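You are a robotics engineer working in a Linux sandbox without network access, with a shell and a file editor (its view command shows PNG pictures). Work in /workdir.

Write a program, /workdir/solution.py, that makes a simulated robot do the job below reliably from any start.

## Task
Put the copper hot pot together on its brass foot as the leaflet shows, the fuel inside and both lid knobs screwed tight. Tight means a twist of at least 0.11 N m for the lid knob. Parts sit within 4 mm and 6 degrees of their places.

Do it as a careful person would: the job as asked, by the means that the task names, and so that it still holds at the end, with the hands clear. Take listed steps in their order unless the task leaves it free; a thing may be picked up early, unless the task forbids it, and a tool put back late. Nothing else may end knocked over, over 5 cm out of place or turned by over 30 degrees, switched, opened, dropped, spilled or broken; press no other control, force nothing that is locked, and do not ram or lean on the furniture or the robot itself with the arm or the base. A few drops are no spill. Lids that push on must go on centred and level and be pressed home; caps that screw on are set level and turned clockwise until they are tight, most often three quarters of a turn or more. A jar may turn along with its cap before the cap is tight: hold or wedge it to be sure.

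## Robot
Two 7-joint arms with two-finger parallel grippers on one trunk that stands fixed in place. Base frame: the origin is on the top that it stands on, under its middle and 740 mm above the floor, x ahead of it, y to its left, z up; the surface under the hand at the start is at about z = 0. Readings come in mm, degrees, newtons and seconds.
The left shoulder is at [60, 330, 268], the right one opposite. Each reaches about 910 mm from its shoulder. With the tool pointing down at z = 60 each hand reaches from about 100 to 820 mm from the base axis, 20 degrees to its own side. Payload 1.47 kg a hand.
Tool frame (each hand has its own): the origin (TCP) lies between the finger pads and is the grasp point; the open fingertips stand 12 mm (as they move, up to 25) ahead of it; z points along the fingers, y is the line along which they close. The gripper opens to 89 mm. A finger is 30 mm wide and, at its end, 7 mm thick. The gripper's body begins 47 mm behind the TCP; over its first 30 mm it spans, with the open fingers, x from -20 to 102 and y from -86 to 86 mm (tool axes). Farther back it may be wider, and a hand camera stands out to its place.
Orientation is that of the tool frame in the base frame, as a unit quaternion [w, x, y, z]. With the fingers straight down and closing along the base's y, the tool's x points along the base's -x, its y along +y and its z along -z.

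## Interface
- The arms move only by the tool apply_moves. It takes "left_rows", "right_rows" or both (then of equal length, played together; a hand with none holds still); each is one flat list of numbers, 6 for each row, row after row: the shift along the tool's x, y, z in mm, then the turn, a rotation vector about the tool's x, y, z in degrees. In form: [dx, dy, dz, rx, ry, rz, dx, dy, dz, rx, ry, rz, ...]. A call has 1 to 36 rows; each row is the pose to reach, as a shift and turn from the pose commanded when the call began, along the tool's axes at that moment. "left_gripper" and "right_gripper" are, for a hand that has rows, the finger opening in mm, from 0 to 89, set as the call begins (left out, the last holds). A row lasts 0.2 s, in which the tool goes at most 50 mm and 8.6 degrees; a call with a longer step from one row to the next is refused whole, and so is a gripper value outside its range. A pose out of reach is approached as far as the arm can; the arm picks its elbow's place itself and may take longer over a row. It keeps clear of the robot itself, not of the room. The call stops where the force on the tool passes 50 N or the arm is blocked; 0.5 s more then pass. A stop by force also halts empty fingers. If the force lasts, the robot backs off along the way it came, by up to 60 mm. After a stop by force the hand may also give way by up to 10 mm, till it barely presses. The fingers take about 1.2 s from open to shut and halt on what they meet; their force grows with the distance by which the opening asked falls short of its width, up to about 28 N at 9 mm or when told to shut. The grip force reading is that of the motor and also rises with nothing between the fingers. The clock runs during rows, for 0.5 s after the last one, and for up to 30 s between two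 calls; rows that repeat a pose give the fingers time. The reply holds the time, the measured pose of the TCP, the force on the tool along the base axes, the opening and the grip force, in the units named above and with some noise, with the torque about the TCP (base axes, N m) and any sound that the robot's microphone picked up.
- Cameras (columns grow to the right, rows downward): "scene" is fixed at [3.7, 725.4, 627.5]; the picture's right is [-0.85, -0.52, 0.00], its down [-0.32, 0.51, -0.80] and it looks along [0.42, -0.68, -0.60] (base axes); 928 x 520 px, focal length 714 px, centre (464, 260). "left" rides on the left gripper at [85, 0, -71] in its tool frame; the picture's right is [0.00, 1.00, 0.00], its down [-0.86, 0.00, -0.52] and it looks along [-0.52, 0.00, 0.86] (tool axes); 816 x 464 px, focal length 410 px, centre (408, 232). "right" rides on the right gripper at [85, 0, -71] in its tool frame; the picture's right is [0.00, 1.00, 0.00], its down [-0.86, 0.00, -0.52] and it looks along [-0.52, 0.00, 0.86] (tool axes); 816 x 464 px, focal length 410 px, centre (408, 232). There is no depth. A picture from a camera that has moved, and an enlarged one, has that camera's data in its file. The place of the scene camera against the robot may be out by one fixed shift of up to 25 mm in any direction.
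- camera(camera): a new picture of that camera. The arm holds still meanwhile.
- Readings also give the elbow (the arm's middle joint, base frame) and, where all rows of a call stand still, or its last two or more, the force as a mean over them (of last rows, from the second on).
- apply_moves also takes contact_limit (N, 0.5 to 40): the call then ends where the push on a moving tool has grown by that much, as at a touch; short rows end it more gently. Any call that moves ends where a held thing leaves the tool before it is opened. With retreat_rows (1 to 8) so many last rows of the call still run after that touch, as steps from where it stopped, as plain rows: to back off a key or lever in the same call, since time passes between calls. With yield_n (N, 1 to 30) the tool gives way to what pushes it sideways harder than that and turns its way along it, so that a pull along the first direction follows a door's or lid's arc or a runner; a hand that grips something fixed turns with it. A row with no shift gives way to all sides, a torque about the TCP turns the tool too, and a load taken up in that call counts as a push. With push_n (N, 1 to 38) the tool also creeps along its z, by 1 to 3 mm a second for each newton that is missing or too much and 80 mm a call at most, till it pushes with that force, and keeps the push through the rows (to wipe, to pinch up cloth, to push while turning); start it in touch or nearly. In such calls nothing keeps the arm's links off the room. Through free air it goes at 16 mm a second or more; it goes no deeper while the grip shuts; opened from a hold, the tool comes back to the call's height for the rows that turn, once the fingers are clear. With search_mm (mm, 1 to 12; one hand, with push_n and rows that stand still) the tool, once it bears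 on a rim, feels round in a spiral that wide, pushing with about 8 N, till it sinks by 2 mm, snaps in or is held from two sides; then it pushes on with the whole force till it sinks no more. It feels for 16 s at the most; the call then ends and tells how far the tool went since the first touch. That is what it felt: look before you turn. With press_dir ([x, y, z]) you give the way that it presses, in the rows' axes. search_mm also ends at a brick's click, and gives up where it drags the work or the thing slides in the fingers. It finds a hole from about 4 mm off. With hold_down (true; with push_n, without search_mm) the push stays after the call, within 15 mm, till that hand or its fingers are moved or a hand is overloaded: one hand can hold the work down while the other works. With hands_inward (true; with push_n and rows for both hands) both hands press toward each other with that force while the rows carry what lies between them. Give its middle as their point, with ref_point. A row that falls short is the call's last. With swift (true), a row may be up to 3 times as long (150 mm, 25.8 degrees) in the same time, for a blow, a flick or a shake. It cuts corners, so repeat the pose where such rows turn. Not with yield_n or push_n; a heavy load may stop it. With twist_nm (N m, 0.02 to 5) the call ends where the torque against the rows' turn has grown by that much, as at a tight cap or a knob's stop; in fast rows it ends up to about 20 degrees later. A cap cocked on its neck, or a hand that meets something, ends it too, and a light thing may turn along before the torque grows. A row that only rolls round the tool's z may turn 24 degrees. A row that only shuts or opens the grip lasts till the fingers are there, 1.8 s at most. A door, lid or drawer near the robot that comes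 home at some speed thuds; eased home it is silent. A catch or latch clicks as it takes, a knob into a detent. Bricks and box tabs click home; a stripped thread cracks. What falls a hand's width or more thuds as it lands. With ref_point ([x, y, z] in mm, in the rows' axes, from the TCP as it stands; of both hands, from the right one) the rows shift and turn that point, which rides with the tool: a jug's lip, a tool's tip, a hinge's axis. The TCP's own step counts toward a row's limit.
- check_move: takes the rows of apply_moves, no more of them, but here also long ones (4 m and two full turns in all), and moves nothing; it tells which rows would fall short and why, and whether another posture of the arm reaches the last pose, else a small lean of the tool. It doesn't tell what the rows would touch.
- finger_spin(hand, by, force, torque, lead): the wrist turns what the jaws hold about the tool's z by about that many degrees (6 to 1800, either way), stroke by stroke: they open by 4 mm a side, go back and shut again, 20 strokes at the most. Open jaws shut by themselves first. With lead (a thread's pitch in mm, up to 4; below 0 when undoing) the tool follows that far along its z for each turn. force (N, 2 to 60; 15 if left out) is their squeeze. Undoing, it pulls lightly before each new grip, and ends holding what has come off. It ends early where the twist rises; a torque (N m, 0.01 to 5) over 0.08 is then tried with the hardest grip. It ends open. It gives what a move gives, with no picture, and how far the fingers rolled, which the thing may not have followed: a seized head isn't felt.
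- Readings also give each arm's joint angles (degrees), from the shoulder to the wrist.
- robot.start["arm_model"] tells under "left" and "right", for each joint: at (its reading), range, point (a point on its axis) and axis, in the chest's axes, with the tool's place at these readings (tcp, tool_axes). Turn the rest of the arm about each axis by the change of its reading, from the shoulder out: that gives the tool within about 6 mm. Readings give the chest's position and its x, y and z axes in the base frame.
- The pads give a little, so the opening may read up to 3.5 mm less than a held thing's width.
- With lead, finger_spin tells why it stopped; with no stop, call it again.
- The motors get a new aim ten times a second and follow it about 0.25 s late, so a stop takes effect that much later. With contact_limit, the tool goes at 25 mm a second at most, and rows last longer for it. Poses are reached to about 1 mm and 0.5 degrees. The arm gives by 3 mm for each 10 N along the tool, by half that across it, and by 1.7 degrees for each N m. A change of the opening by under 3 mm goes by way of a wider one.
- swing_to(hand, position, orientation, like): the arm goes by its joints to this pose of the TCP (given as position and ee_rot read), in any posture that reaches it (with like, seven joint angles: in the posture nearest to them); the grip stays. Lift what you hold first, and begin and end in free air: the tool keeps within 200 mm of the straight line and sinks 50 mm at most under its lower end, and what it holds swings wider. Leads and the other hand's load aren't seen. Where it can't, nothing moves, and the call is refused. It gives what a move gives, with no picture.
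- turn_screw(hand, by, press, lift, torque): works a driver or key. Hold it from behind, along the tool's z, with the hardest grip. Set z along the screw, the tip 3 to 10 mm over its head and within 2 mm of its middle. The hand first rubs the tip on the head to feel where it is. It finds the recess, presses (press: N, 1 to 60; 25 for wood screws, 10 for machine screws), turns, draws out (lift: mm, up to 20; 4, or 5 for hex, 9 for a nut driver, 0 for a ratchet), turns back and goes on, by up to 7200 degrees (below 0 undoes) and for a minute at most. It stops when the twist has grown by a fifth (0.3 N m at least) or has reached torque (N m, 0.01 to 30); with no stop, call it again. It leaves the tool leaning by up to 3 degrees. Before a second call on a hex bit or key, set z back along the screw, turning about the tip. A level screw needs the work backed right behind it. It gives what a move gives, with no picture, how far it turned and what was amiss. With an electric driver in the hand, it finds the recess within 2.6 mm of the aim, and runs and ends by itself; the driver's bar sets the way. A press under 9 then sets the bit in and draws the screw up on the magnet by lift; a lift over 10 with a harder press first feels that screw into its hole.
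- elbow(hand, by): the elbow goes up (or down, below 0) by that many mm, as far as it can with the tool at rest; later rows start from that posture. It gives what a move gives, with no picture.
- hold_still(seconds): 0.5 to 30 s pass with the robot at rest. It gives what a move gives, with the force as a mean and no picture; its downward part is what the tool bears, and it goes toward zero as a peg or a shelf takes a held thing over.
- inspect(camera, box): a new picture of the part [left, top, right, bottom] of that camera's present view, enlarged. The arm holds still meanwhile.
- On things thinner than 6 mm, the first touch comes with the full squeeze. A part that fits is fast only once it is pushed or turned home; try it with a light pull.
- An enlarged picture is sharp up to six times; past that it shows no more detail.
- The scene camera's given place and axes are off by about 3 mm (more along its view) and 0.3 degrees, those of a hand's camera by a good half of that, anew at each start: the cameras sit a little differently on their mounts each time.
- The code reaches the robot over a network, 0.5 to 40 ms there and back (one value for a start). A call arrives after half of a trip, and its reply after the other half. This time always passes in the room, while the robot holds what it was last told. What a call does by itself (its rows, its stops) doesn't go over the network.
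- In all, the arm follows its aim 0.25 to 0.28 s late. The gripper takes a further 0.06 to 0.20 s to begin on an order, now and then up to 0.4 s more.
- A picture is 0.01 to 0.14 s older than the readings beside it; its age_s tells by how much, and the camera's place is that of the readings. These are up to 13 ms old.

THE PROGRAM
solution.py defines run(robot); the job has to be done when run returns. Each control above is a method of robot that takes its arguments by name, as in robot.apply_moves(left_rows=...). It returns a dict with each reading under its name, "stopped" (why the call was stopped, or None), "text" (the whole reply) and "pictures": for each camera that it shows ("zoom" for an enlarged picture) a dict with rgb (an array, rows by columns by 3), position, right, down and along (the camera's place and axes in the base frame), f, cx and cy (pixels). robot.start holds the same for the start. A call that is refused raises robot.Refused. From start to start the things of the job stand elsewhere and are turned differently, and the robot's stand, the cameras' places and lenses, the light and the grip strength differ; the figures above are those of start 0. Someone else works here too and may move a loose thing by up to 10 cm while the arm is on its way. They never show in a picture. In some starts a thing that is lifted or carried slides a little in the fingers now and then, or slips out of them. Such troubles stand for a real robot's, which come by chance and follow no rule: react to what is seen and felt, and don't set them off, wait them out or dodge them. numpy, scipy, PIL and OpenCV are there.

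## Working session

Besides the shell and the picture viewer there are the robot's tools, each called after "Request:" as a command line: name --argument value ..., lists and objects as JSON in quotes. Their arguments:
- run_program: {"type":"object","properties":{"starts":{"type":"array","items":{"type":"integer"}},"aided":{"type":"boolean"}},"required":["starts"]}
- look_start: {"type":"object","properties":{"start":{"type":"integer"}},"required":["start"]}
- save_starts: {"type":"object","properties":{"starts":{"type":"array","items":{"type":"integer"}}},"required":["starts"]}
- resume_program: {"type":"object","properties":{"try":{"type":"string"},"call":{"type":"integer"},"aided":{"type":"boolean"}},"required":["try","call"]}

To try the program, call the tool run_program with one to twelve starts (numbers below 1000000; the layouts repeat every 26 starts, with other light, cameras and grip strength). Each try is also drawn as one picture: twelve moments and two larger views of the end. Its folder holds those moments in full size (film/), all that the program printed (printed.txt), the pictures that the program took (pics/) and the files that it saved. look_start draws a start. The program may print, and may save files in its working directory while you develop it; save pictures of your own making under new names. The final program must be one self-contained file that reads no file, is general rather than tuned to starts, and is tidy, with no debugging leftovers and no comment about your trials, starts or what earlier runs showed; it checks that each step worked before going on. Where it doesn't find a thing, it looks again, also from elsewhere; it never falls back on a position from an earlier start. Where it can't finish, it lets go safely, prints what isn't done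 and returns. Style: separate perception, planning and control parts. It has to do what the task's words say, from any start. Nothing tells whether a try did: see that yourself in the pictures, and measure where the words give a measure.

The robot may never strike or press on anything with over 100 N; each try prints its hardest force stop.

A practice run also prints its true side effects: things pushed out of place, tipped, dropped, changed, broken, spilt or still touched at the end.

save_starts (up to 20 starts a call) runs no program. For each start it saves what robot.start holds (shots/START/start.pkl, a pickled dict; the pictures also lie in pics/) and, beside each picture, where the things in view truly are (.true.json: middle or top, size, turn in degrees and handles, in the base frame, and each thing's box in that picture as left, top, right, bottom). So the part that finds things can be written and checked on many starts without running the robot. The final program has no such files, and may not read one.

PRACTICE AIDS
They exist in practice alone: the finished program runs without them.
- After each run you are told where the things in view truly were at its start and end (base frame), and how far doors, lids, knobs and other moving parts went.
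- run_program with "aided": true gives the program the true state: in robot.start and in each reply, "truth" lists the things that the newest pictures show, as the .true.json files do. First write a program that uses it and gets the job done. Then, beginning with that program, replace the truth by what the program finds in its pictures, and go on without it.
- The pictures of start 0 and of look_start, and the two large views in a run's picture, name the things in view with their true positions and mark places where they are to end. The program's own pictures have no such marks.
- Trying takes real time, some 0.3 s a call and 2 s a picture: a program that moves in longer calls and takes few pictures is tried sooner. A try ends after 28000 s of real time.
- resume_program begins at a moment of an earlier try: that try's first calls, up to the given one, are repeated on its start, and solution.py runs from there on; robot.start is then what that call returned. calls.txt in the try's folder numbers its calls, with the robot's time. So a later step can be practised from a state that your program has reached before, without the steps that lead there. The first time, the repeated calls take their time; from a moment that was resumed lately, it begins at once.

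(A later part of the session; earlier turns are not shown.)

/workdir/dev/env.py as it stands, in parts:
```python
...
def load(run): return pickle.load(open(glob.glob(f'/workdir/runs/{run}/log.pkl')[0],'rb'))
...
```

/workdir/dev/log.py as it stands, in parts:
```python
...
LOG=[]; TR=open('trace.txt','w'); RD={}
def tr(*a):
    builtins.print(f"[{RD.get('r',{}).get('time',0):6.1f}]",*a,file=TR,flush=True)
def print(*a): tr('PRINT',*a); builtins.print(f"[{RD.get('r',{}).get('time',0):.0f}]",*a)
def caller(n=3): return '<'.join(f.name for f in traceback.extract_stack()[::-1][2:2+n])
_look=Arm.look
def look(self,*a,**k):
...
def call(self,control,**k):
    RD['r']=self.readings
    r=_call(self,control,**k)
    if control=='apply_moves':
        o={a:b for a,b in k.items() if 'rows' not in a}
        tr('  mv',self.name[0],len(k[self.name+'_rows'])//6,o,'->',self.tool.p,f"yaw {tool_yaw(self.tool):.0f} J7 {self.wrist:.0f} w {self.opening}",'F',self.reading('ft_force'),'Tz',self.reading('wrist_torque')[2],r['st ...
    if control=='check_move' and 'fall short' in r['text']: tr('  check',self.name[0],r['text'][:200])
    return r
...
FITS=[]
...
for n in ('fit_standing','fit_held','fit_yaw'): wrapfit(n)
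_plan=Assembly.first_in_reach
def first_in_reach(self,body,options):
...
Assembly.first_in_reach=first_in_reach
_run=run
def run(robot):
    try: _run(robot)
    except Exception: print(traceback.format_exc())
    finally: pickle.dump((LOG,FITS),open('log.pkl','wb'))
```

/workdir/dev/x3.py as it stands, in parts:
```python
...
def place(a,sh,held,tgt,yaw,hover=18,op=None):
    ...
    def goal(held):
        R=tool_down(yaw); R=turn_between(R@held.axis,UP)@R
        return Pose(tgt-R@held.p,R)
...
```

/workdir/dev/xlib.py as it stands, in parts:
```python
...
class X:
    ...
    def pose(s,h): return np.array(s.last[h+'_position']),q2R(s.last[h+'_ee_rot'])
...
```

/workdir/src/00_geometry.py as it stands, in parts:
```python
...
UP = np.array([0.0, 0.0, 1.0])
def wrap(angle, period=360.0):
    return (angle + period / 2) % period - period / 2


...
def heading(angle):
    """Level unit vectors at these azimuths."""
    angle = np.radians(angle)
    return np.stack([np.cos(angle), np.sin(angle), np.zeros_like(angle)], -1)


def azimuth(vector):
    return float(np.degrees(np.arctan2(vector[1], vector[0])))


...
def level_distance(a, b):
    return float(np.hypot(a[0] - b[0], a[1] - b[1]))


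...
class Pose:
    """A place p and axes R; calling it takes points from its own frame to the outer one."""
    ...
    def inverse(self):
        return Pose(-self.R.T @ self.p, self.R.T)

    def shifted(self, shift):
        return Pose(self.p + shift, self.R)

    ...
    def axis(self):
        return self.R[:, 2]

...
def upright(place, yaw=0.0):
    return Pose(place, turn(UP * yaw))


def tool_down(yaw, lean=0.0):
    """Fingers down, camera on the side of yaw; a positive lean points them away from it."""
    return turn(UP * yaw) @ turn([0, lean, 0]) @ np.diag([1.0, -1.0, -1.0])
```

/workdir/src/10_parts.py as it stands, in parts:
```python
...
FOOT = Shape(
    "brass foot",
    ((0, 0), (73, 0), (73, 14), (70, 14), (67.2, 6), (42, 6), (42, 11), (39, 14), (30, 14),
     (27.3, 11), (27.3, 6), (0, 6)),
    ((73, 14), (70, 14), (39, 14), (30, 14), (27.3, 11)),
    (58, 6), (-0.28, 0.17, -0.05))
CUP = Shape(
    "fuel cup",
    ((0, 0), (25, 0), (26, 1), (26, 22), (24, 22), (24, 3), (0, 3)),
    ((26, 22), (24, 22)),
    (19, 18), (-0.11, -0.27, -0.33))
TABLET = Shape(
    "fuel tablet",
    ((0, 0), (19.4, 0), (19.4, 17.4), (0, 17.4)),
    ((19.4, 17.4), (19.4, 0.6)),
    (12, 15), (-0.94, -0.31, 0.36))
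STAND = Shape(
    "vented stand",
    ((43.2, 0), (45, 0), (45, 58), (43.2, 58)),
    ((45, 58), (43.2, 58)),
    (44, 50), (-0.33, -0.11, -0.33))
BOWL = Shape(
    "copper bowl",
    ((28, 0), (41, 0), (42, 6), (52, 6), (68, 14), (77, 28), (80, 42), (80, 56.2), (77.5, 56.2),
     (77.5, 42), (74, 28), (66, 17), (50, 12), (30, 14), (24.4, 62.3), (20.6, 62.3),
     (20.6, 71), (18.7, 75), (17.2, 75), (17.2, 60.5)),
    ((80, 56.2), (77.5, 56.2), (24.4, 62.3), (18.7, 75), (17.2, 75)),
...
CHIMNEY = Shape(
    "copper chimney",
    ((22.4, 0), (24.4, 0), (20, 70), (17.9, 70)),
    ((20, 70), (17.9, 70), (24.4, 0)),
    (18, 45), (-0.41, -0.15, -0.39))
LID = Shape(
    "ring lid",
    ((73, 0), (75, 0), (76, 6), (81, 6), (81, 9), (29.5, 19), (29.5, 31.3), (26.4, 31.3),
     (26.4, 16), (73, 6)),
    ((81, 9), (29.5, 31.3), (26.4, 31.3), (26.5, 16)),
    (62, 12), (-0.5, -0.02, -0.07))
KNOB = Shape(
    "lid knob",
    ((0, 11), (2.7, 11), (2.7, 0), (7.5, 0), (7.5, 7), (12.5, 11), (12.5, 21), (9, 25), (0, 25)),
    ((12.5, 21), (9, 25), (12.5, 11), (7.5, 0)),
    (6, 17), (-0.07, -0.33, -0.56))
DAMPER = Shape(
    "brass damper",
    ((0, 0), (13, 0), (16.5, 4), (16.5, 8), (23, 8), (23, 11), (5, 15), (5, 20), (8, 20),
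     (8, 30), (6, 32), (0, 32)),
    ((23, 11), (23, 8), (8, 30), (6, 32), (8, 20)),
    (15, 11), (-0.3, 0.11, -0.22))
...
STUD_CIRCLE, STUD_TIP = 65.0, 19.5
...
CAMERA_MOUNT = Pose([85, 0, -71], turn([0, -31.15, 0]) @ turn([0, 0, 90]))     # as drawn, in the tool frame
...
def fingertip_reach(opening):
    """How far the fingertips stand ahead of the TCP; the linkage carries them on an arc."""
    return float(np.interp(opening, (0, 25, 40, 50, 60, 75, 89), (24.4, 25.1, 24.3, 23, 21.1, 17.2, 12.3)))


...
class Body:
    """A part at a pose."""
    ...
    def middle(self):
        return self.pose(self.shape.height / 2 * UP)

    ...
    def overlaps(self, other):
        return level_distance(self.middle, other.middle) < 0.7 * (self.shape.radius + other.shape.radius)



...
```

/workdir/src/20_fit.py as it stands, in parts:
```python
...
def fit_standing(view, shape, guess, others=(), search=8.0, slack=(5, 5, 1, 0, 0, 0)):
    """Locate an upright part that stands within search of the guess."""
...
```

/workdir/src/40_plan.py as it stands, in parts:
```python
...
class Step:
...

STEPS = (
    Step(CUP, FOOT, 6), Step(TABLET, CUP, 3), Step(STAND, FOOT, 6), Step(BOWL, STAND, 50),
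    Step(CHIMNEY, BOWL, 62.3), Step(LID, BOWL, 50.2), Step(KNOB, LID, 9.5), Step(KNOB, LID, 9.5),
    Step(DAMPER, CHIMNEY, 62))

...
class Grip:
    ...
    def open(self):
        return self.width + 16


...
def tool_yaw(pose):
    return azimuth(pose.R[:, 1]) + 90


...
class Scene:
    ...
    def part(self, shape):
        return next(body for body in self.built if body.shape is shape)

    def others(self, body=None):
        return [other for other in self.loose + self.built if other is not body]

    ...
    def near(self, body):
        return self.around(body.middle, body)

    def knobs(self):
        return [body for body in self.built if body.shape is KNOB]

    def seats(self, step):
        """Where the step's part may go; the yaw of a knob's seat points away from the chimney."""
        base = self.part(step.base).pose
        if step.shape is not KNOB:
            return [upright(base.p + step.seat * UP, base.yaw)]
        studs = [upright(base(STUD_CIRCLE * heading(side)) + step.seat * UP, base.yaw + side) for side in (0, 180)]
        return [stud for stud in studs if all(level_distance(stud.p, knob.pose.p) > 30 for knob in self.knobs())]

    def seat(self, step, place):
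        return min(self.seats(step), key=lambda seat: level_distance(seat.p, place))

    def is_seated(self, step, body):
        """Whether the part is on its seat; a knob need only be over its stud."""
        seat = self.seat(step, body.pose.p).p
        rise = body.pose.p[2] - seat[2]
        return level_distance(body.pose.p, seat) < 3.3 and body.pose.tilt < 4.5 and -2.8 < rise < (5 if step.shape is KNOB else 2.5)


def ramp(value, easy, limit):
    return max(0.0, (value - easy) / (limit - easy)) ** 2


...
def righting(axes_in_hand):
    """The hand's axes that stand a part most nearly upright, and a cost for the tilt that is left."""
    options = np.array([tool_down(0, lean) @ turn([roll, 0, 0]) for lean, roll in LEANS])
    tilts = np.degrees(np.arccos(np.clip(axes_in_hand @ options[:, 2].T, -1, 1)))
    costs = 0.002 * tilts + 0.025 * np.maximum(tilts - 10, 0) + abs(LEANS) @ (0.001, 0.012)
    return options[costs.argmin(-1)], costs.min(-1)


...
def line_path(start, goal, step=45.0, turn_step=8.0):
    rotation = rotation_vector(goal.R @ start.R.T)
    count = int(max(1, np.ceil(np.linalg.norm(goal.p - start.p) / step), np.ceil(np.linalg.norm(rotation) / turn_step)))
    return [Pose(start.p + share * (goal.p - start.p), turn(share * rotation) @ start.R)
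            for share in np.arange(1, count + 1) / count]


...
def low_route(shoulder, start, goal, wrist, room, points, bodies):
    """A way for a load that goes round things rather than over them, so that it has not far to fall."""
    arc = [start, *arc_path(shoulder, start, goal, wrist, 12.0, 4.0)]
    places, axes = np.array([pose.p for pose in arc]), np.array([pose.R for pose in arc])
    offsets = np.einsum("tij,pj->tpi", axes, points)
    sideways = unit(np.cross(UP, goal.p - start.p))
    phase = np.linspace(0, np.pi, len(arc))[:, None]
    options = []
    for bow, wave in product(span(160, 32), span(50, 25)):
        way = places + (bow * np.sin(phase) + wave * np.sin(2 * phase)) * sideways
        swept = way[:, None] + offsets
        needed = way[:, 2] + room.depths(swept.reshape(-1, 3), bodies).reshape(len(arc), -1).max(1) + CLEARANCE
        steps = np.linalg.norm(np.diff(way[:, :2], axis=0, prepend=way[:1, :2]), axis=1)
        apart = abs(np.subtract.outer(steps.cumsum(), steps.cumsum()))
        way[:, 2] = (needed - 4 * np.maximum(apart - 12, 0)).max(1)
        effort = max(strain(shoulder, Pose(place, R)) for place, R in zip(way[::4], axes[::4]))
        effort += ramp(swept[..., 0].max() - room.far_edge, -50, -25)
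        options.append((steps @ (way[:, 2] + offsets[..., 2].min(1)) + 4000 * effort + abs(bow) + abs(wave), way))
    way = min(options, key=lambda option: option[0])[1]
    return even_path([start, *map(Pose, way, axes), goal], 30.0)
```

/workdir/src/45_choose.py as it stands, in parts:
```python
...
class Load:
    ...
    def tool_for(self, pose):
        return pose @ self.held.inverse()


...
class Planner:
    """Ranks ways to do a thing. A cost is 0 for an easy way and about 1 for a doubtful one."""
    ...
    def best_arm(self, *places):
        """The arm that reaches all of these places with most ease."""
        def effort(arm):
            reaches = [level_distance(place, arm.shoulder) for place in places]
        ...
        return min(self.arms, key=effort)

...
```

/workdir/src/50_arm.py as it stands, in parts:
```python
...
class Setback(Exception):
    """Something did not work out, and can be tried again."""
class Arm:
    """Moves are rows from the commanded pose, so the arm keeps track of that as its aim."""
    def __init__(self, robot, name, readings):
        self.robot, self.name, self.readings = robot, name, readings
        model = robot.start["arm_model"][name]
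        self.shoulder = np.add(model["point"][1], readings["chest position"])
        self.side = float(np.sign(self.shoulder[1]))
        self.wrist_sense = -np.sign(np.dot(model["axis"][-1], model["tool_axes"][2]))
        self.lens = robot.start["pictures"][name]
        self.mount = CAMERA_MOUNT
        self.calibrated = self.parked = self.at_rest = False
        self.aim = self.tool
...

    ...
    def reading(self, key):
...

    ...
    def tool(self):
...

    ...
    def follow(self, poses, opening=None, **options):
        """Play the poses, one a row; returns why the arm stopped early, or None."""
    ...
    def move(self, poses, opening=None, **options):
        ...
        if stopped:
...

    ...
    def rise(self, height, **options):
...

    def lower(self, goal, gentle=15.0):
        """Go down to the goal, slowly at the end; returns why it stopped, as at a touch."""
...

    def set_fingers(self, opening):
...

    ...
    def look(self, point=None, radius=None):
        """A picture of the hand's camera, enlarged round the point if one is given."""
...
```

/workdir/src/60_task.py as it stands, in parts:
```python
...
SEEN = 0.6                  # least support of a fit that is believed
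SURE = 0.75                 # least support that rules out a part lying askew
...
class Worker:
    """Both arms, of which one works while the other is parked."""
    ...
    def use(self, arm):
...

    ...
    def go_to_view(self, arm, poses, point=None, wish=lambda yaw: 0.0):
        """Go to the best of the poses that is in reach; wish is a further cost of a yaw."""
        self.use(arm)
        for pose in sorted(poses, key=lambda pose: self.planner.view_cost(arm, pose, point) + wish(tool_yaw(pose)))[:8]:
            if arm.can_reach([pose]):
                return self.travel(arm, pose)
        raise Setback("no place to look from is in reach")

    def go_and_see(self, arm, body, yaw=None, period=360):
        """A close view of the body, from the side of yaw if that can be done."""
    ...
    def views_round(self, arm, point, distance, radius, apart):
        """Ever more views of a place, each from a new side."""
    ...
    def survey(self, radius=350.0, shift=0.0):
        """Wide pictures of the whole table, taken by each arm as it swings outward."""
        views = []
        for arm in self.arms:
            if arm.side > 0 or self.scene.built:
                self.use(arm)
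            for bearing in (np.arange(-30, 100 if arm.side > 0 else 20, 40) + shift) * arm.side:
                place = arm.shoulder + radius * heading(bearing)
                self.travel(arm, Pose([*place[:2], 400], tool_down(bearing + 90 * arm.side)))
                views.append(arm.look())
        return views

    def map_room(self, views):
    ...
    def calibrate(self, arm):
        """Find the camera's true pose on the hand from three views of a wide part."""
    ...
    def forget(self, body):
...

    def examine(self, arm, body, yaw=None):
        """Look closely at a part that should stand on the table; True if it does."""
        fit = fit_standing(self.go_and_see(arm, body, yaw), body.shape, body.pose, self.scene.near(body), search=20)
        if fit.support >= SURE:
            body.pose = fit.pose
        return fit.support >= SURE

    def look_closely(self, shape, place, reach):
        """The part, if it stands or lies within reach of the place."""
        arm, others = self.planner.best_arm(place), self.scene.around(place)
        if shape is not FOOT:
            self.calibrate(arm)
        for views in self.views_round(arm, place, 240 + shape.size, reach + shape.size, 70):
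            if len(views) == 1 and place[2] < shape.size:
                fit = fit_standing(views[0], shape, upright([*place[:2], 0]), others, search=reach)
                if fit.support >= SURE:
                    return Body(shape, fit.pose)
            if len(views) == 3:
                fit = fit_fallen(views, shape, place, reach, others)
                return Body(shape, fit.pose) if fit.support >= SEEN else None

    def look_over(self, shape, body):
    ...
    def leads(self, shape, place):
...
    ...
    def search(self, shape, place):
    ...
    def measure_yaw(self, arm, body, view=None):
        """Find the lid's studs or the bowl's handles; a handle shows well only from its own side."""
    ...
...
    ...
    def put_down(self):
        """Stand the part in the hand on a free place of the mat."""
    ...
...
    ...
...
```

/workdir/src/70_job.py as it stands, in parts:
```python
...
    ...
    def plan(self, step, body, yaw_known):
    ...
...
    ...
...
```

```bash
        """Ever more places where a lost part may be: round where it was, on the pot, on the whole table."""
        def on_the_mat(views):
            for merit, pose in find_candidates(views, shape, self.scene.others() + tried)[:2]:
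                if merit > 0.1:
                    tried.append(Body(shape, pose))
                    yield tried[-1].middle, views

        tried = []
        if place is not None:
            if place[2] > 0:
                yield place, []
            for views in self.views_round(self.planner.best_arm(place), np.array([*place[:2], 0]), 420, 400, 90):
                yield from on_the_mat(views)
                if len(views) == 2:
                    break
            wide = [body for body in self.scene.around(place) if body in self.scene.loose and body.shape.radius > 40]
            for body in self.scene.built[:1] + wide:
                lead = self.look_over(shape, body)
                if lead is not None:
                    yield lead, []
        for radius, shift in ((350, 0), (430, 15), (280, -10)):
            yield from on_the_mat(self.survey(radius, shift))

    def search(self, shape, place):
        for lead, views in self.leads(shape, place):
            body = self.look_closely(shape, lead, 15 + 0.6 * shape.size)
            if body:
                self.scene.loose.append(body)
                self.map_room(views)
                return body
        raise Unfinished(f"the {shape.name} is not to be found")

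    def measure_yaw(self, arm, body, view=None):
        """Find the lid's studs or the bowl's handles; a handle shows well only from its own side."""
        rod, near = STUD if body.shape is LID else HANDLE, self.scene.near(body)
        for _ in range(4):
            view = view or arm.look_at(body, 25)
            placed = fit_standing(view, body.shape, body.pose, near, search=3)
            fit = fit_yaw(view, Body(body.shape, placed.pose), rod, near)
            facing = abs(wrap(fit.pose.yaw - tool_yaw(view.tool), 180)) < 35
            if fit.support >= 0.5 and fit.points >= 20 and (facing or rod is STUD):
                body.pose = fit.pose
                return
            yaw = fit.pose.yaw if fit.support >= 0.4 and not facing else tool_yaw(view.tool) + 65
            view = self.go_and_see(arm, body, yaw, 180)
        raise Setback(f"the fittings of the {body.shape.name} cannot be made out")

    # ---- taking and putting ----------------------------------------------------------

    def first_in_reach(self, body, options):
        """The first of the transfers that the arm can truly do, or None."""
        @lru_cache(None)
        def can_pick(arm, yaw, lean):
            grasp = grasp_pose(body.shape, body.pose, yaw, lean)
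            return arm.can_reach([grasp.shifted(100 * UP), grasp.shifted(-2 * UP)])

        @lru_cache(None)
        def can_place(arm, target, yaw, lean, stroke):
            ends = [grasp_pose(body.shape, upright(np.subtract(target, 3 * UP)), yaw - by, lean) for by in (0, stroke)]
            return arm.can_reach([ends[0].shifted(100 * UP), *ends])

        for option in options:
            if option.cost > options[0].cost + 4 or can_pick.cache_info().misses + can_place.cache_info().misses > 30:
                break
            self.use(option.arm)
            if can_pick(option.arm, option.yaw, option.lean) and can_place(
                    option.arm, tuple(option.target), option.final_yaw, option.lean, option.stroke):
                return option
        return None

    def grip(self, body, transfer):
        """Close the fingers on an upright part, after a last look from just above it."""
        arm, shape, grip = transfer.arm, body.shape, GRIPS[body.shape]
        above = (shape.height - grip.tips + 12) * UP
        hover = grasp_pose(shape, body.pose, transfer.yaw, transfer.lean).shifted(above)
        turned = np.linalg.norm(rotation_vector(arm.aim.R.T @ hover.R))
        if turned > 3 or level_distance(arm.aim.p, hover.p) > 90 or not body.on_its_feet:
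            self.travel(arm, hover.shifted(50 * UP))
        arm.line(hover, opening=grip.open)
        fit = fit_standing(arm.look_at(body), shape, body.pose, self.scene.near(body), search=5)
        if fit.support < SEEN:
            raise Setback(f"the {shape.name} is no longer under the hand")
        body.pose = fit.pose
        grasp = grasp_pose(shape, body.pose, transfer.yaw, transfer.lean)
        if level_distance(grasp.p, hover.p) > 2:
            arm.line(grasp.shifted(above))
        if arm.lower(grasp, gentle=0):
            raise Setback(f"the fingers met something on the way to the {shape.name}")
        arm.set_fingers(0)
        if abs(arm.opening - grip.width) > 3.5:
            raise Setback(f"the fingers closed to {arm.opening:.0f} mm on the {shape.name}")
        held = arm.tool.inverse() @ body.pose
        held.p[1] = -grip.offset        # the fingers have centred it
        return Load(arm, shape, held, arm.opening)

    def pick(self, body, transfer):
        self.load = self.grip(body, transfer)
        self.forget(body)
        transfer.arm.rise(CLEARANCE, step=8)

    def measure_load(self, load, view):
        """Find where the part now sits in the fingers."""
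        fit = fit_held(view, load.shape, load.body.pose, swing=3)
        if fit.support < 0.8:
            wide = fit_held(view, load.shape, load.body.pose, search=9, swing=18)
            fit = wide if wide.support > fit.support + 0.05 else fit
        if fit.support < SEEN or not load.is_held:
            raise Setback(f"the {load.shape.name} does not sit right in the fingers")
        if load.shape is LID:
            studs = fit_yaw(view, Body(LID, fit.pose), STUD, search=15)
            fit = studs if studs.support >= 0.5 and studs.points >= 20 else fit
        load.held = view.tool.inverse() @ fit.pose

    def let_go(self, load):
        """Open the fingers and lift them clear."""
        arm, body = load.arm, load.body
        arm.set_fingers(arm.opening + 14)
        arm.rise(body.top - arm.tool(hand_points(round(load.width)))[:, 2].min() + 10, step=12)

    def release(self):
        load, self.load = self.load, None
        body = load.body
        self.scene.loose.append(body)
        self.let_go(load)
        return body

    def put_down(self):
        """Stand the part in the hand on a free place of the mat."""
        arm, goals = self.load.arm, self.planner.put_downs(self.load)
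        goal = next((goal for goal in goals[:20] if arm.can_reach([goal.shifted(60 * UP), goal])), goals[0])
        self.travel(arm, goal.shifted(CLEARANCE * UP))
        arm.lower(goal.shifted(-12 * UP), gentle=28)
        body = self.release()
        if body.pose.tilt < 25:
            body.pose = upright([*body.middle[:2], 0], body.pose.yaw)
        return body

    def rescue(self, body):
        """Take a part as it lies and put it down on a better place, more upright."""
        print(f"Moving the {body.shape.name} to a free place; it is tilted by {body.pose.tilt:.0f} degrees.")
        for option in self.planner.rescues(body)[:30]:
            self.use(option.arm)
            if option.arm.can_reach([option.hover, option.grasp]):
                break
        else:
            raise Setback(f"there is no way to take the {body.shape.name}")
        arm = option.arm
        self.travel(arm, option.hover)
        arm.set_fingers(option.width + 12)
        arm.follow(line_path(arm.aim, option.grasp, 5.0), contact_limit=5)
        if np.linalg.norm(arm.tool.p - option.grasp.p) < 5:
            arm.set_fingers(0)
        if abs(arm.opening - option.width) > 5 or arm.opening < 1.5:
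            arm.set_fingers(option.width + 12)
            arm.line(option.hover, step=15)
            raise Setback(f"the fingers did not get round the {body.shape.name}")
        self.load = Load(arm, body.shape, arm.tool.inverse() @ body.pose, arm.opening)
        self.forget(body)
        arm.line(arm.aim.shifted(self.planner.way_out(self.load)), step=10)
        return self.put_down()

    def free_hands(self):
        """After a setback: put down what is held, note where a lost part may be, and lift the hands."""
        if self.load and self.load.is_held:
            self.put_down()
        elif self.load:
            self.scene.loose.append(Body(self.load.shape, upright([*self.load.arm.passed[:2], 0])))
            self.load = None
        for arm in self.arms:
            if not arm.parked and arm.aim.p[2] < 280:
                if arm.opening < 75 and arm.reading("finger_force") > 5:
                    arm.set_fingers(arm.opening + 14)
                arm.follow(line_path(arm.aim, arm.aim.shifted(60 * UP), 15))

E
cat > src/70_job.py <<'E'

# ======================================================================================
# Control: the job
# ======================================================================================

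TIGHT = 0.17                # the twist that a knob is given; 0.11 is asked
THREAD = 900.0              # a knob runs freely for at least this many degrees
ATTEMPTS = 9                # at one step


class Assembly(Worker):
    def __init__(self, robot):
        super().__init__(robot)
        self.disturbed = False      # whether the pot may have been knocked since it was last checked

    # ---- fetching a part -------------------------------------------------------------

    def plan(self, step, body, yaw_known):
        if step.shape is KNOB:
            return self.first_in_reach(body, self.planner.knob_transfers(step, body))
        wanted_yaw = None
        if yaw_known:
            wanted_yaw = self.scene.part(BOWL).pose.yaw if step.shape is LID else self.planner.best_stud_line()
        return self.first_in_reach(body, self.planner.transfers(step, body, wanted_yaw))

    def find_again(self, body):
        self.forget(body)
        return self.search(body.shape, body.middle * (1, 1, not body.on_its_feet))

    def fetch(self, step):
        """The step's part and how to take it; without a transfer if it is on its seat already."""
        foot = self.scene.part(FOOT).pose.p
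        known = [body for body in self.scene.loose if body.shape is step.shape]
        known.sort(key=lambda body: (body.on_its_feet, -level_distance(body.pose.p, foot)))
        body, fresh = (known[0], False) if known else (self.search(step.shape, None), True)
        for _ in range(8):
            if body.on_its_feet:
                if self.disturbed:
                    self.audit(body)
                transfer = self.plan(step, body, False)
                arm = transfer.arm if transfer else self.planner.best_arm(body.pose.p)
                self.calibrate(arm)
                planned_for = body.pose.p
                if not self.examine(arm, body, transfer and transfer.yaw):
                    print(f"The {step.shape.name} is not where it was.")
                    body, fresh = self.find_again(body), True
                    continue
                if transfer and step.shape in (BOWL, LID):
                    self.measure_yaw(arm, body)
                    transfer = self.plan(step, body, True)
                elif transfer and level_distance(planned_for, body.pose.p) > 12:
                    transfer = self.plan(step, body, False)
                if transfer:
                    self.calibrate(transfer.arm)
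                    return body, transfer
            elif not fresh:
                body, fresh = self.find_again(body), True
                continue
            elif self.scene.is_seated(step, body) and (step.shape is KNOB or self.sits(step, body)):
                return body, None
            body, fresh = self.rescue(body), False
        raise Setback(f"the {step.shape.name} cannot be taken")

    # ---- seating a part --------------------------------------------------------------

    def remeasure(self, view, body, load):
        """Correct the place of a part of the pot, if enough of it is in sight."""
        fit = fit_standing(view, body.shape, body.pose, [load.body, *self.scene.near(body)], search=3, slack=(2, 2, 0, 0, 0, 0))
        if fit.points >= 40 and fit.support >= SEEN:
            body.pose = fit.pose
        elif fit.points >= 100 and fit.support < 0.3:
            raise Setback(f"the {body.shape.name} is not where it was")

    def seat(self, step, yaw):
        """Lower the part in the hand onto its base till it bears there."""
        load, base = self.load, self.scene.part(step.base)
        arm = load.arm
        top = max(body.top for body in self.scene.built)
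        target = upright(self.scene.seats(step)[0].p, yaw)
        above = (top + 18 - target.p[2]) * UP
        self.travel(arm, load.tool_for(target.shifted(above)))
        for _ in range(3):
            view = arm.look_at(Body(load.shape, load.body.pose.shifted(-10 * UP)), 25)
            self.measure_load(load, view)
            self.remeasure(view, base, load)
            target = upright(self.scene.seats(step)[0].p, yaw)
            goal = load.tool_for(target)
            arm.line(goal.shifted(above))
            if step.shape is TABLET:        # the fingers do not fit into the cup
                fingertips = goal(hand_points(GRIPS[TABLET].width))[:, 2].min()
                arm.lower(goal.shifted(max(top + 1.5 - fingertips, 0) * UP))
                home = load.body.pose.p[2] < top - 3
            else:
                arm.lower(goal.shifted(-3.5 * UP))
                home = abs(load.body.pose.p[2] - target.p[2]) < 2.2
            if not load.is_held:
                raise Setback(f"the {step.shape.name} has slipped out of the fingers")
            if home:
                return
            print(f"The {step.shape.name} stopped {load.body.pose.p[2] - target.p[2]:.1f} mm over its seat.")
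            arm.line(goal.shifted(above), step=10)
        raise Setback(f"the {step.shape.name} does not go home")

    def sits(self, step, body):
        """Look at a part on the pot; True if it sits as it should."""
        arm = self.planner.best_arm(body.pose.p)
        self.calibrate(arm)
        view, near = self.go_and_see(arm, body, tool_yaw(arm.aim)), self.scene.near(body)
        seat = upright(self.scene.seat(step, body.pose.p).p, body.pose.yaw)
        fit = fit_standing(view, body.shape, seat, near, search=6, slack=(5, 5, 1.5, 2, 2, 0))
        if fit.support < SEEN or not self.scene.is_seated(step, Body(body.shape, fit.pose)):
            return False
        level = upright([*fit.pose.p[:2], seat.p[2]], body.pose.yaw)
        body.pose = fit_standing(view, body.shape, level, near, search=1.5, slack=(2, 2, 0, 0, 0, 0)).pose
        if step.shape in (BOWL, LID):
            self.measure_yaw(arm, body, view)
        return step.shape is not LID or abs(wrap(body.pose.yaw - self.scene.part(BOWL).pose.yaw, 180)) < 3

    def audit(self, fetched):
        """Measure the pot again after a mishap, and take off what has left its seat."""
        built = self.scene.built
        foot, arm = built[0], self.planner.best_arm(built[0].pose.p)
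        self.calibrate(arm)
        self.go_to_view(arm, [viewpoint(foot.pose.p + 40 * heading(yaw), 250 + built[-1].top, yaw) for yaw in YAWS])
        view = arm.look(foot.pose.p, 170)
        for search in (8, 30, 110):
            fit = fit_standing(view, FOOT, foot.pose, self.scene.near(foot), search, slack=(5, 5, 0, 0, 0, 0))
            if fit.support >= SEEN and fit.points >= 40:
                shift = fit.pose.p - foot.pose.p
                for body in built if np.linalg.norm(shift) > 1.5 else ():
                    body.pose = body.pose.shifted(shift)
                break
        else:
            if len(built) == 1:
                built.clear()
                raise Setback("the brass foot is not where it was")
        if len(built) > 1 and not self.scene.knobs() and not self.sits(STEPS[len(built) - 2], built[-1]):
            self.scene.loose.append(built.pop())
            raise Setback(f"the {self.scene.loose[-1].shape.name} has left its seat")
        self.disturbed = False

    # ---- the knobs -------------------------------------------------------------------

    def start_knob(self, step, transfer, yaw):
        """Push the knob in the hand over its stud, down to where the thread begins."""
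        load, lid = self.load, self.scene.part(LID)
        arm = load.arm

        def over_stud(height):
            stud = self.scene.seat(step, transfer.target).p
            return load.tool_for(upright(stud + (STUD_TIP - step.seat + height) * UP, yaw))

        def depth():
            return lid.pose.p[2] + STUD_TIP - load.body.pose.p[2]

        self.travel(arm, over_stud(13))
        for _ in range(4):
            self.remeasure(arm.look(), lid, load)
            view = arm.look(load.body.pose.p, 32)
            self.measure_load(load, view)
            stud = fit_yaw(view, lid, STUD, [load.body], search=4)
            if stud.support >= 0.5:
                lid.pose = stud.pose
            if load.body.pose.tilt > 8:
                raise Setback("the knob sits askew in the fingers")
            arm.settle(over_stud(2), load.held.p, 0.4)
            arm.follow([arm.aim] * 12, push_n=6)
            if depth() < 5.5 and load.is_held:
                arm.follow([arm.aim] * 5, push_n=6, search_mm=2)
            if not load.is_held:
                raise Setback("the knob has slipped out of the fingers")
            if 5.5 < depth() < 11:
                return
            print(f"The knob went only {depth():.1f} mm over its stud.")
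            arm.line(over_stud(13), step=8)
        raise Setback("the knob does not go over its stud")

    def screw_knob(self, load, transfer):
        """Turn the knob clockwise, stroke by stroke, till it is tight."""
        arm, place = load.arm, load.body.pose.p
        first, sweep = transfer.final_yaw, transfer.stroke

        def turning(by, step):
            count = int(np.ceil(abs(by) / step))
            return [arm.aim.turned(turn(-by * share * UP), place) for share in np.arange(1, count + 1) / count]

        def left_to_turn():
            return wrap(tool_yaw(arm.tool) - first + sweep)

        for turned in np.arange(0, 2 * THREAD, sweep):
            stopped = arm.follow(turning(sweep, 7.5 if turned + sweep < THREAD else 3), push_n=2, twist_nm=0.07)
            while stopped and load.is_held and left_to_turn() > -3:
                twist = arm.twist()
                if twist >= TIGHT:
                    arm.follow(turning(-3.3, 1))        # the twist has pushed the lid off centre
                    return
                arm.follow(turning(np.clip((TIGHT + 0.02 - twist) / 0.015, 2, 5), 2.5))
            arm.set_fingers(GRIPS[KNOB].width + 8)
            regrip = grasp_pose(KNOB, upright(place - 1.5 * UP), first)
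            arm.move(line_path(arm.aim, regrip, turn_step=16), swift=True)
            arm.set_fingers(0)
            if not load.is_held:
                raise Setback("the knob is gone from its stud")
        raise Setback("the knob does not come tight")

    def measure_lid(self, arm):
        lid = self.scene.part(LID)
        fit = fit_standing(arm.look(), LID, lid.pose, self.scene.near(lid), search=6, slack=(5, 5, 0, 0, 0, 0))
        if fit.support >= SEEN:
            lid.pose = fit.pose

    def knob_is_home(self, arm, step, knob):
        """Look at a knob that was screwed on; it also shows how the lid has turned."""
        view, lid = self.go_and_see(arm, knob, tool_yaw(arm.aim)), self.scene.part(LID)
        self.measure_lid(arm)
        fit = fit_standing(view, KNOB, knob.pose, self.scene.near(knob), search=6, slack=(5, 5, 1.5, 2, 2, 0))
        if fit.support < SEEN:
            return False
        knob.pose = fit.pose
        lid.pose = upright(lid.pose.p, lid.pose.yaw + wrap(azimuth(knob.pose.p - lid.pose.p) - lid.pose.yaw, 180))
        return self.scene.is_seated(step, knob) and knob.pose.p[2] < lid.pose.p[2] + step.seat + 1

    def fit_knob(self, step, knob, transfer):
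        if transfer:
            yaw = knob.pose.yaw + transfer.final_yaw - transfer.yaw
            self.pick(knob, transfer)
            self.start_knob(step, transfer, yaw)
            load, self.load = self.load, None       # from here on it stays on its stud
            knob = load.body
            self.scene.loose.append(knob)
        else:
            seat = self.scene.seat(step, knob.pose.p)
            knob.pose = upright(knob.pose.p)
            transfer = self.first_in_reach(knob, cheapest_first(
                stroke for arm in self.arms for stroke in self.planner.strokes(arm, seat)))
            if not transfer:
                raise Setback("the knob on its stud is out of reach")
            self.calibrate(transfer.arm)
            load = self.grip(knob, transfer)
        self.screw_knob(load, transfer)
        self.let_go(load)
        if not self.knob_is_home(load.arm, step, knob):
            raise Setback("the knob is not down on the lid")
        return knob

    def centre_lid(self):
        """Tightening pushes the lid about on its rim: take it by the collar and set it straight."""
        lid, knobs = self.scene.part(LID), self.scene.knobs()
        foot, handles = self.scene.part(FOOT).pose.p, self.scene.part(BOWL).pose.yaw
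        for _ in range(3):
            twist = wrap(handles - lid.pose.yaw, 180)
            if level_distance(lid.pose.p, foot) < 2.3 and abs(twist) < 2.5:
                return
            transfer = self.first_in_reach(lid, self.planner.lid_grips())
            if not transfer:
                break
            arm = transfer.arm
            self.calibrate(arm)
            load = self.grip(lid, transfer)
            goal = load.tool_for(upright([*foot[:2], lid.pose.p[2]], lid.pose.yaw + twist))
            arm.move(line_path(arm.aim, goal.shifted(2 * UP), 1.0, 1.0))
            arm.settle(goal.shifted(2 * UP), load.held.p, 0.6)
            arm.lower(goal.shifted(-3.5 * UP))
            change = upright([*load.body.pose.p[:2], lid.pose.p[2]], load.body.pose.yaw) @ lid.pose.inverse()
            for body in (lid, *knobs):
                body.pose = change @ body.pose
            self.let_go(load)
            knob = min(knobs, key=lambda knob: level_distance(knob.pose.p, arm.tool(CAMERA_MOUNT.p)))
            self.scene.built.remove(knob)
            self.knob_is_home(arm, STEPS[-2], knob)
            self.scene.built.append(knob)
        print(f"The lid stays {level_distance(lid.pose.p, foot):.1f} mm off the foot's axis.")

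    # ---- the steps -------------------------------------------------------------------

    def find_foot(self):
        feet = [body for body in self.scene.loose if body.shape is FOOT]
        foot = feet[0] if feet else self.search(FOOT, None)
        arm = self.planner.best_arm(foot.pose.p, *[body.pose.p for body in self.scene.loose if body.shape is CUP])
        self.calibrate(arm)
        found = self.examine(arm, foot)
        self.forget(foot)
        if not found:
            raise Setback("the brass foot is not where it was")
        foot.pose = upright([*foot.pose.p[:2], 0])
        self.scene.built.append(foot)

    def fit(self, step):
        body, transfer = self.fetch(step)
        if step.shape is KNOB:
            body = self.fit_knob(step, body, transfer)
        elif transfer:
            yaw = body.pose.yaw + transfer.final_yaw - transfer.yaw
            self.pick(body, transfer)
            self.seat(step, yaw)
            body = self.release()
            if not self.sits(step, body):
                raise Setback(f"the {step.shape.name} does not sit right")
        self.forget(body)
        self.scene.built.append(body)
        print(f"The {step.shape.name} is fitted.")

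    def carry_on(self):
        """Go on from wherever the job stands."""
        built = self.scene.built
        if not self.scene.others():
            self.take_stock()
        if not built:
            self.find_foot()
        while len(built) <= len(STEPS):
            step = STEPS[len(built) - 1]
            if step.shape is DAMPER:
                self.centre_lid()
            self.fit(step)
            self.planner.unrest = 0.0

    def build(self):
        setbacks = Counter()
        while True:
            try:
                if setbacks:
                    self.free_hands()
                return self.carry_on()
            except Setback as setback:
                print(f"Setback: {setback}.")
                stage = len(self.scene.built)
                setbacks[stage] += 1
                if setbacks[stage] >= ATTEMPTS:
                    raise Unfinished(f"{ATTEMPTS} attempts have failed")
                self.planner.unrest = 0.1 * (setbacks[stage] - 1)
                self.disturbed = stage > 0

    def withdraw(self):
        """Put down whatever is still held and take both hands away."""
        for _ in range(3):
            try:
                if self.load:
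                    self.free_hands()
                self.use(None)
                return
            except Setback as setback:
                print(f"Setback: {setback}.")


def run(robot):
    job = Assembly(robot)
    try:
        job.build()
        print("The hot pot is together.")
    except Unfinished as reason:
        left = ", ".join(step.shape.name for step in STEPS[max(len(job.scene.built) - 1, 0):])
        print(f"Not done: {left}; {reason}.")
    job.withdraw()
E
python3 - <<'E'
p='/workdir/src/45_choose.py'; s=open(p).read()
s=s.replace('''    def tool_for(self, pose):''','''    @property
    def is_held(self):
        return abs(self.arm.opening - self.width) < min(4, 0.6 * self.width)

    def tool_for(self, pose):''')
open(p,'w').write(s)
p='/workdir/src/50_arm.py'; s=open(p).read()
s=s.replace('''        self.aim = self.tool

    def call''','''        self.aim = self.tool
        self.passed = self.aim.p        # the middle of the last move

    def call''',1)
s=s.replace('''            rows = poses[first:first + 36]
''','''            rows, start = poses[first:first + 36], self.aim.p
''')
s=s.replace('''            moved, self.aim = rows[-1] is not self.aim, rows[-1]
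''','''            self.passed = (start + self.tool.p) / 2
            moved, self.aim = rows[-1] is not self.aim, rows[-1]
''')
open(p,'w').write(s)
E
./build.sh && python3 -m pyflakes solution.py 2>&1 | head
```

```text
python3.13: No module named pyflakes
```

```bash
cd /workdir && cat > dev/ed.py <<'E'
def edit(path,*pairs):
    path='/workdir/'+path; s=open(path).read()
    for a,b in zip(pairs[::2],pairs[1::2]):
        assert s.count(a)==1,(s.count(a),a[:80])
        s=s.replace(a,b)
    open(path,'w').write(s)
def between(path,start,end,new):
    path='/workdir/'+path; s=open(path).read(); i=s.index(start); j=s.index(end,i) if end else len(s)
    open(path,'w').write(s[:i]+new+s[j:])
E
python3 - <<'E'
exec(open('/workdir/dev/ed.py').read())
edit('src/50_arm.py','        self.calibrated = self.parked = self.at_rest = False\n','        self.calibrated = self.at_rest = False\n        self.parked = True\n')
between('src/40_plan.py','    def seats(self, step):','def ramp(','''    def seats(self, step):
        """Where the step's part may go; the yaw of a knob's seat points away from the chimney."""
        base = self.part(step.base).pose
        if step.shape is KNOB:
            return [upright(base(STUD_CIRCLE * heading(side)) + step.seat * UP, base.yaw + side) for side in (0, 180)]
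        return [upright(base.p + step.seat * UP, base.yaw)]

    def seat(self, step, place):
        return min(self.seats(step), key=lambda seat: level_distance(seat.p, place))

    def is_seated(self, step, body):
        """Whether the part is on its seat; the tablet need only be in its cup, a knob over its stud."""
        seat = self.seat(step, body.pose.p).p
        play, height = (6 if step.shape is TABLET else 3.3), (5 if step.shape is KNOB else 2.5)
        return level_distance(body.pose.p, seat) < play and -2.8 < body.pose.p[2] - seat[2] < height and body.pose.tilt < 4.5


''')
edit('src/45_choose.py','''        options = []
        for arm in self.arms:
            strokes = [stroke for seat in self.scene.seats(step) for stroke in self.strokes(arm, seat)]
''','''        seats = [seat for seat in self.scene.seats(step)
                 if all(level_distance(seat.p, knob.pose.p) > 30 for knob in self.scene.knobs())]
        options = []
        for arm in self.arms:
            strokes = [stroke for seat in seats for stroke in self.strokes(arm, seat)]
''')
edit('src/60_task.py','''            if arm.side > 0 or self.scene.built:
                self.use(arm)
''','''            self.use(arm)
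''','''        self.load = None

    # ---- getting''','''        self.load = None
        self.lost = None        # where the part that is wanted was last seen, if it is missing

    # ---- getting''','''    def examine(self''','''    def lose(self, body):
        self.forget(body)
        self.lost = body.middle * (1, 1, not body.on_its_feet)

    def examine(self''','''        for views in self.views_round(arm, place, 240 + shape.size, reach + shape.size, 70):
            if len(views) == 1 and place[2] < shape.size:
                fit = fit_standing(views[0], shape, upright([*place[:2], 0]), others, search=reach)
                if fit.support >= SURE:
                    return Body(shape, fit.pose)
            if len(views) == 3:
                fit = fit_fallen(views, shape, place, reach, others)
                return Body(shape, fit.pose) if fit.support >= SEEN else None
''','''        standing = Body(shape, upright([*place[:2], 0]))
        for views in self.views_round(arm, place, 240 + shape.size, reach + shape.size, 70):
            if len(views) == 1 and not any(standing.overlaps(other) for other in others):
                fit = fit_standing(views[0], shape, standing.pose, others, search=reach)
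                if fit.support >= SURE:
                    return Body(shape, fit.pose)
            if len(views) == 3:
                fit = fit_fallen(views, shape, place, reach, others)
                body = Body(shape, fit.pose)
                if body.on_its_feet:
                    body.pose = upright(body.pose.p)
                return body if fit.support >= SEEN else None
''','''    def search(self, shape, place):
        for lead, views in self.leads(shape, place):
''','''    def search(self, shape):
        for lead, views in self.leads(shape, self.lost):
''','''                self.scene.loose.append(body)
                self.map_room(views)
''','''                self.scene.loose.append(body)
                self.lost = None
                self.map_room(views)
''','''            self.scene.loose.append(Body(self.load.shape, upright([*self.load.arm.passed[:2], 0])))
            self.load = None
''','''            self.lost, self.load = self.load.arm.passed * (1, 1, 0), None
''','''            body.pose = upright([*body.middle[:2], 0], body.pose.yaw)
        return body
''','''            body.pose = upright([*body.middle[:2], 0], body.pose.yaw)
''','        return self.put_down()\n','        self.put_down()\n')
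between('src/70_job.py','    def find_again(','    # ---- seating','''    def locate(self, shape):
        """The part to fit next: one that has gone astray, else the one farthest from the pot."""
        foot = self.scene.part(FOOT).pose.p
        known = [body for body in self.scene.loose if body.shape is shape]
        known.sort(key=lambda body: (body.on_its_feet, -level_distance(body.pose.p, foot)))
        if known and not known[0].on_its_feet:
            self.lose(known[0])
        return known[0] if known and self.lost is None else self.search(shape)

    def fetch(self, step):
        """The step's part and how to take it; without a transfer if it is on its seat already."""
        for _ in range(8):
            body = self.locate(step.shape)
            if body.on_its_feet:
                if self.disturbed:
                    self.audit()
                transfer, planned_for = self.plan(step, body, False), body.pose.p
                arm = transfer.arm if transfer else self.planner.best_arm(body.pose.p)
                self.calibrate(arm)
                if not self.examine(arm, body, transfer and transfer.yaw):
                    print(f"The {step.shape.name} is not where it was.")
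                    self.lose(body)
                    continue
                if transfer and step.shape in (BOWL, LID):
                    self.measure_yaw(arm, body)
                    transfer = self.plan(step, body, True)
                elif level_distance(planned_for, body.pose.p) > 12:
                    transfer = self.plan(step, body, False)
                    if step.shape in (BOWL, LID):
                        continue
                if transfer:
                    self.calibrate(transfer.arm)
                    return body, transfer
            elif self.scene.is_seated(step, body) and (step.shape is KNOB or self.sits(step, body)):
                return body, None
            self.rescue(body)
        raise Setback(f"the {step.shape.name} cannot be taken")

''')
edit('src/70_job.py','''                if transfer and step.shape in (BOWL, LID):
                    self.measure_yaw(arm, body)
                    transfer = self.plan(step, body, True)
                elif level_distance(planned_for, body.pose.p) > 12:
                    transfer = self.plan(step, body, False)
                    if step.shape in (BOWL, LID):
                        continue
''','''                if step.shape in (BOWL, LID):
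                    self.measure_yaw(arm, body)
                if step.shape in (BOWL, LID) or level_distance(planned_for, body.pose.p) > 12:
                    transfer = self.plan(step, body, step.shape in (BOWL, LID))
''','def audit(self, fetched):','def audit(self):','top - 3\n','top - 2\n','''        if len(built) > 1 and not self.scene.knobs() and not self.sits(STEPS[len(built) - 2], built[-1]):
''','''        if built[-1].shape is KNOB:
            self.knob_is_home(arm, built[-1])
        elif len(built) > 1 and not self.sits(STEPS[len(built) - 2], built[-1]):
''','self.search(FOOT, None)','self.search(FOOT)','''                setbacks[stage] += 1
''','''                setbacks[stage] += 4 if "passed its limit" in str(setback) else 1
''','''                if self.load:
                    self.free_hands()
                self.use(None)''','''                self.free_hands()
                self.use(None)''','knob_is_home(load.arm, step, knob)','knob_is_home(load.arm, knob)','''        self.forget(body)
        self.scene.built.append(body)
''','''        if step.shape is TABLET:
            self.centre_tablet(step, body)
        self.forget(body)
        self.scene.built.append(body)
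''','''    def audit(self):''','''    def centre_tablet(self, step, tablet):
        """Slide a tablet that has dropped to one side of its cup to the middle, under the fingertips."""
        for _ in range(2):
            shift = (self.scene.seats(step)[0].p - tablet.pose.p) * (1, 1, 0)
            if np.linalg.norm(shift) < 2.8:
                return
            arm = self.planner.best_arm(tablet.pose.p)
            touch = Pose(tablet.pose.p + (TABLET.height + fingertip_reach(0)) * UP, tool_down(tool_yaw(arm.aim)))
            self.travel(arm, touch.shifted(20 * UP))
            arm.set_fingers(0)
            if arm.lower(touch.shifted(-3 * UP), gentle=8):
                arm.follow(line_path(arm.aim, arm.aim.shifted(shift), 0.7), push_n=3)
            arm.rise(25)
            if not self.sits(step, tablet):
                raise Setback("the fuel tablet does not sit right")

    def audit(self):''')
between('src/70_job.py','    def measure_lid(','    def fit_knob','''    def knob_is_home(self, arm, knob):
        """Look at a knob that was screwed on, and at how the lid has moved with it."""
        view, lid = self.go_and_see(arm, knob, tool_yaw(arm.aim)), self.scene.part(LID)
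        fit = fit_standing(arm.look(), LID, lid.pose, self.scene.near(lid), search=6, slack=(5, 5, 0, 0, 0, 0))
        if fit.support >= SEEN:
            lid.pose = fit.pose
        fit = fit_standing(view, KNOB, knob.pose, self.scene.near(knob), search=8, slack=(5, 5, 1.5, 2, 2, 0))
        if fit.support < SEEN:
            return False
        lid.pose = upright(lid.pose.p, lid.pose.yaw + wrap(azimuth(fit.pose.p - lid.pose.p) - lid.pose.yaw, 180))
        for other in self.scene.knobs():
            other.pose = self.scene.seat(KNOB_STEP, other.pose.p)
        knob.pose = upright(fit.pose.p)
        return self.scene.is_seated(KNOB_STEP, Body(KNOB, fit.pose)) and fit.pose.p[2] < lid.pose.p[2] + KNOB_STEP.seat + 1

''')
between('src/70_job.py','            goal = load.tool_for(upright([*foot[:2], lid.pose.p[2]]','        print(f"The lid stays','''            centred = upright([*foot[:2], lid.pose.p[2]], lid.pose.yaw + twist)
            arm.move(line_path(arm.aim, load.tool_for(centred), 1.0, 1.0))
            self.let_go(load)
            for body in (*knobs, lid):
                body.pose = centred @ lid.pose.inverse() @ body.pose
            self.knob_is_home(arm, min(knobs, key=lambda knob: level_distance(knob.pose.p, arm.tool(CAMERA_MOUNT.p))))
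''')
edit('src/40_plan.py','''STEPS = (
    Step(CUP, FOOT, 6), Step(TABLET, CUP, 3), Step(STAND, FOOT, 6), Step(BOWL, STAND, 50),
    Step(CHIMNEY, BOWL, 62.3), Step(LID, BOWL, 50.2), Step(KNOB, LID, 9.5), Step(KNOB, LID, 9.5),
    Step(DAMPER, CHIMNEY, 62))''','''KNOB_STEP = Step(KNOB, LID, 9.5)
STEPS = (
    Step(CUP, FOOT, 6), Step(TABLET, CUP, 3), Step(STAND, FOOT, 6), Step(BOWL, STAND, 50),
    Step(CHIMNEY, BOWL, 62.3), Step(LID, BOWL, 50.2), KNOB_STEP, KNOB_STEP, Step(DAMPER, CHIMNEY, 62))''')
between('dev/log.py','_plan=Assembly','_run=run','''_plan=Worker.first_in_reach
def first_in_reach(self,body,options):
    r=_plan(self,body,options)
    tr('plan',body.shape.name,body.pose.p,r and (r.arm.name,f"cost {r.cost:.2f} best {options[0].cost:.2f} yaw {r.yaw:.0f} lean {r.lean} final {r.final_yaw:.0f} stroke {r.stroke}",r.target),len(options)); return r
Worker.first_in_reach=first_in_reach
FALLEN=[]; _ff=fit_fallen
def fit_fallen(views,shape,place,reach,others):
    t=_time.process_time(); r=_ff(views,shape,place,reach,others); b=Body(shape,r.pose)
    truth=[(x['centre'],x.get('tilt')) for x in RD['r'].get('truth') or [] if x['name']==shape.name]
    FALLEN.append(([v.id for v in views],shape.name,place,reach,[(o.shape.name,o.pose.p,o.pose.R) for o in others],truth,r.pose.p,r.pose.R,r.support))
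    tr('FALLEN',len(FALLEN)-1,[v.id for v in views],shape.name,'at',place,f'reach {reach:.0f} ->',b.middle,f"tilt {b.pose.tilt:.0f} sup {r.support:.2f} cpu {_time.process_time()-t:.0f}",'truth',truth); return r
_rescues=Planner.rescues
def rescues(self,body):
    t=_time.process_time(); r=_rescues(self,body)
    tr('RESCUES',len(r),[(o.arm.name[0],f"{o.cost:.1f} w{o.width} lean {np.degrees(np.arccos(-o.grasp.R[2,2])):.0f} rest {righting(body.pose.axis@o.grasp.R)[1]:.1f}") for o in r[:2]],f"cpu {_time.process_time()-t:.0f}"); return r
Planner.rescues=rescues
_sits=Assembly.sits
def sits(self,step,body):
    r=_sits(self,step,body); tr('SITS',body.shape.name,r,body.pose.p-self.scene.built[0].pose.p,f"yaw {body.pose.yaw:.1f}"); return r
Assembly.sits=sits
_kh=Assembly.knob_is_home
def knob_is_home(self,arm,knob):
    r=_kh(self,arm,knob); lid=self.scene.part(LID); tr('KNOB',r,'lid',lid.pose.p-self.scene.built[0].pose.p,f"twist {wrap(lid.pose.yaw-self.scene.part(BOWL).pose.yaw,180):.1f} r {level_distance(knob.pose.p,lid.pose.p):.1f} z {knob.pose.p[2]-lid.pose.p[2]:.1f}"); return r
Assembly.knob_is_home=knob_is_home
_tw=Arm.twist
def twist(self):
    r=_tw(self); tr(f'TWIST {r:.3f}'); return r
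Arm.twist=twist
''')
edit('dev/log.py',"pickle.dump((LOG,FITS),open('log.pkl','wb'))","pickle.dump((LOG,FITS),open('log.pkl','wb')); pickle.dump(FALLEN,open('fallen.pkl','wb'))",
"""def print(*a): tr('PRINT',*a); builtins.print(f"[{RD.get('r',{}).get('time',0):.0f}]",*a)""",
"""def print(*a):
    tr('PRINT',*a)
    if a[0].startswith(('The hot','Not done','Traceback')): builtins.print(f"[{RD.get('r',{}).get('time',0):.0f}]",*a)""",
"tr('  check',self.name[0],r['text'][:200])","tr('  check',self.name[0],r['text'].split('(')[-1][:90])",
"r['stopped'] or '',r.get('sound') or '',caller(4))","r['stopped'] or '',r.get('sound') or '','SHORT' if 'out of reach' in r['text'] else '',caller(4),'J',np.array(self.reading('joint angles')).astype(int))")
E
cat > dev/drop.py <<'E'


# ---- dev: deliberate drops, to practise the recovery ----
DROP_P=globals().get('DROP_P',{CUP:.6,TABLET:.6,STAND:.6,BOWL:.6,CHIMNEY:.8,LID:.7,KNOB:.8,DAMPER:.9})
_travel=Worker.travel; DROPPED=set(); RNG=[]
def travel(self,arm,goal):
    if not RNG: RNG.append(np.random.default_rng(int(abs(np.array(arm.robot.start['pictures']['left']['rgb'],float).sum()))))
    key=len(self.scene.built)
    if self.load and key not in DROPPED and caller(1) in('seat','start_knob') or self.load and key not in DROPPED and sys._getframe(1).f_code.co_name in('seat','start_knob'):
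        DROPPED.add(key)
        if RNG[0].random()<DROP_P[self.load.shape]:
            path=low_route(arm.shoulder,arm.aim,goal,arm.wrist,self.scene.room,self.load.points,self.scene.others())
            first=next(i for i,p in enumerate(path) if level_distance(p.p,goal.p)<self.load.shape.radius+130)
            k=int(RNG[0].integers(max(first-1,1),max(len(path)-1,2))); start=arm.aim.p
            arm.move(path[:k]); tr('DROP',self.load.shape.name,'at',self.load.body.pose.p,f'{level_distance(arm.aim.p,goal.p):.0f} from goal')
            arm.follow([arm.aim]+path[k:k+6],self.load.width+12); arm.set_fingers(0); arm.passed=(start+arm.tool.p)/2
            raise Setback('dropped on purpose')
    return _travel(self,arm,goal)
Worker.travel=travel
E
cat > ev.sh <<'E'
#!/bin/sh
# ./ev.sh run-glob [width] : the events of runs
for r in runs/$1; do echo "== $r"; grep -h "PRINT\|FALLEN\|RESCUES\|DROP" $r/trace.txt | grep -v "is fitted\|on purpose" | sed 's/PRINT//; s/\[ */[/g; s/  */ /g; s/\.[0-9]\([] ]\)/\1/g; s/copper //; s/stopped in row/row/' | cut -c1-${2:-170}; done
E
chmod +x ev.sh; ./build.sh log drop && echo ok
```

```text
ok
```

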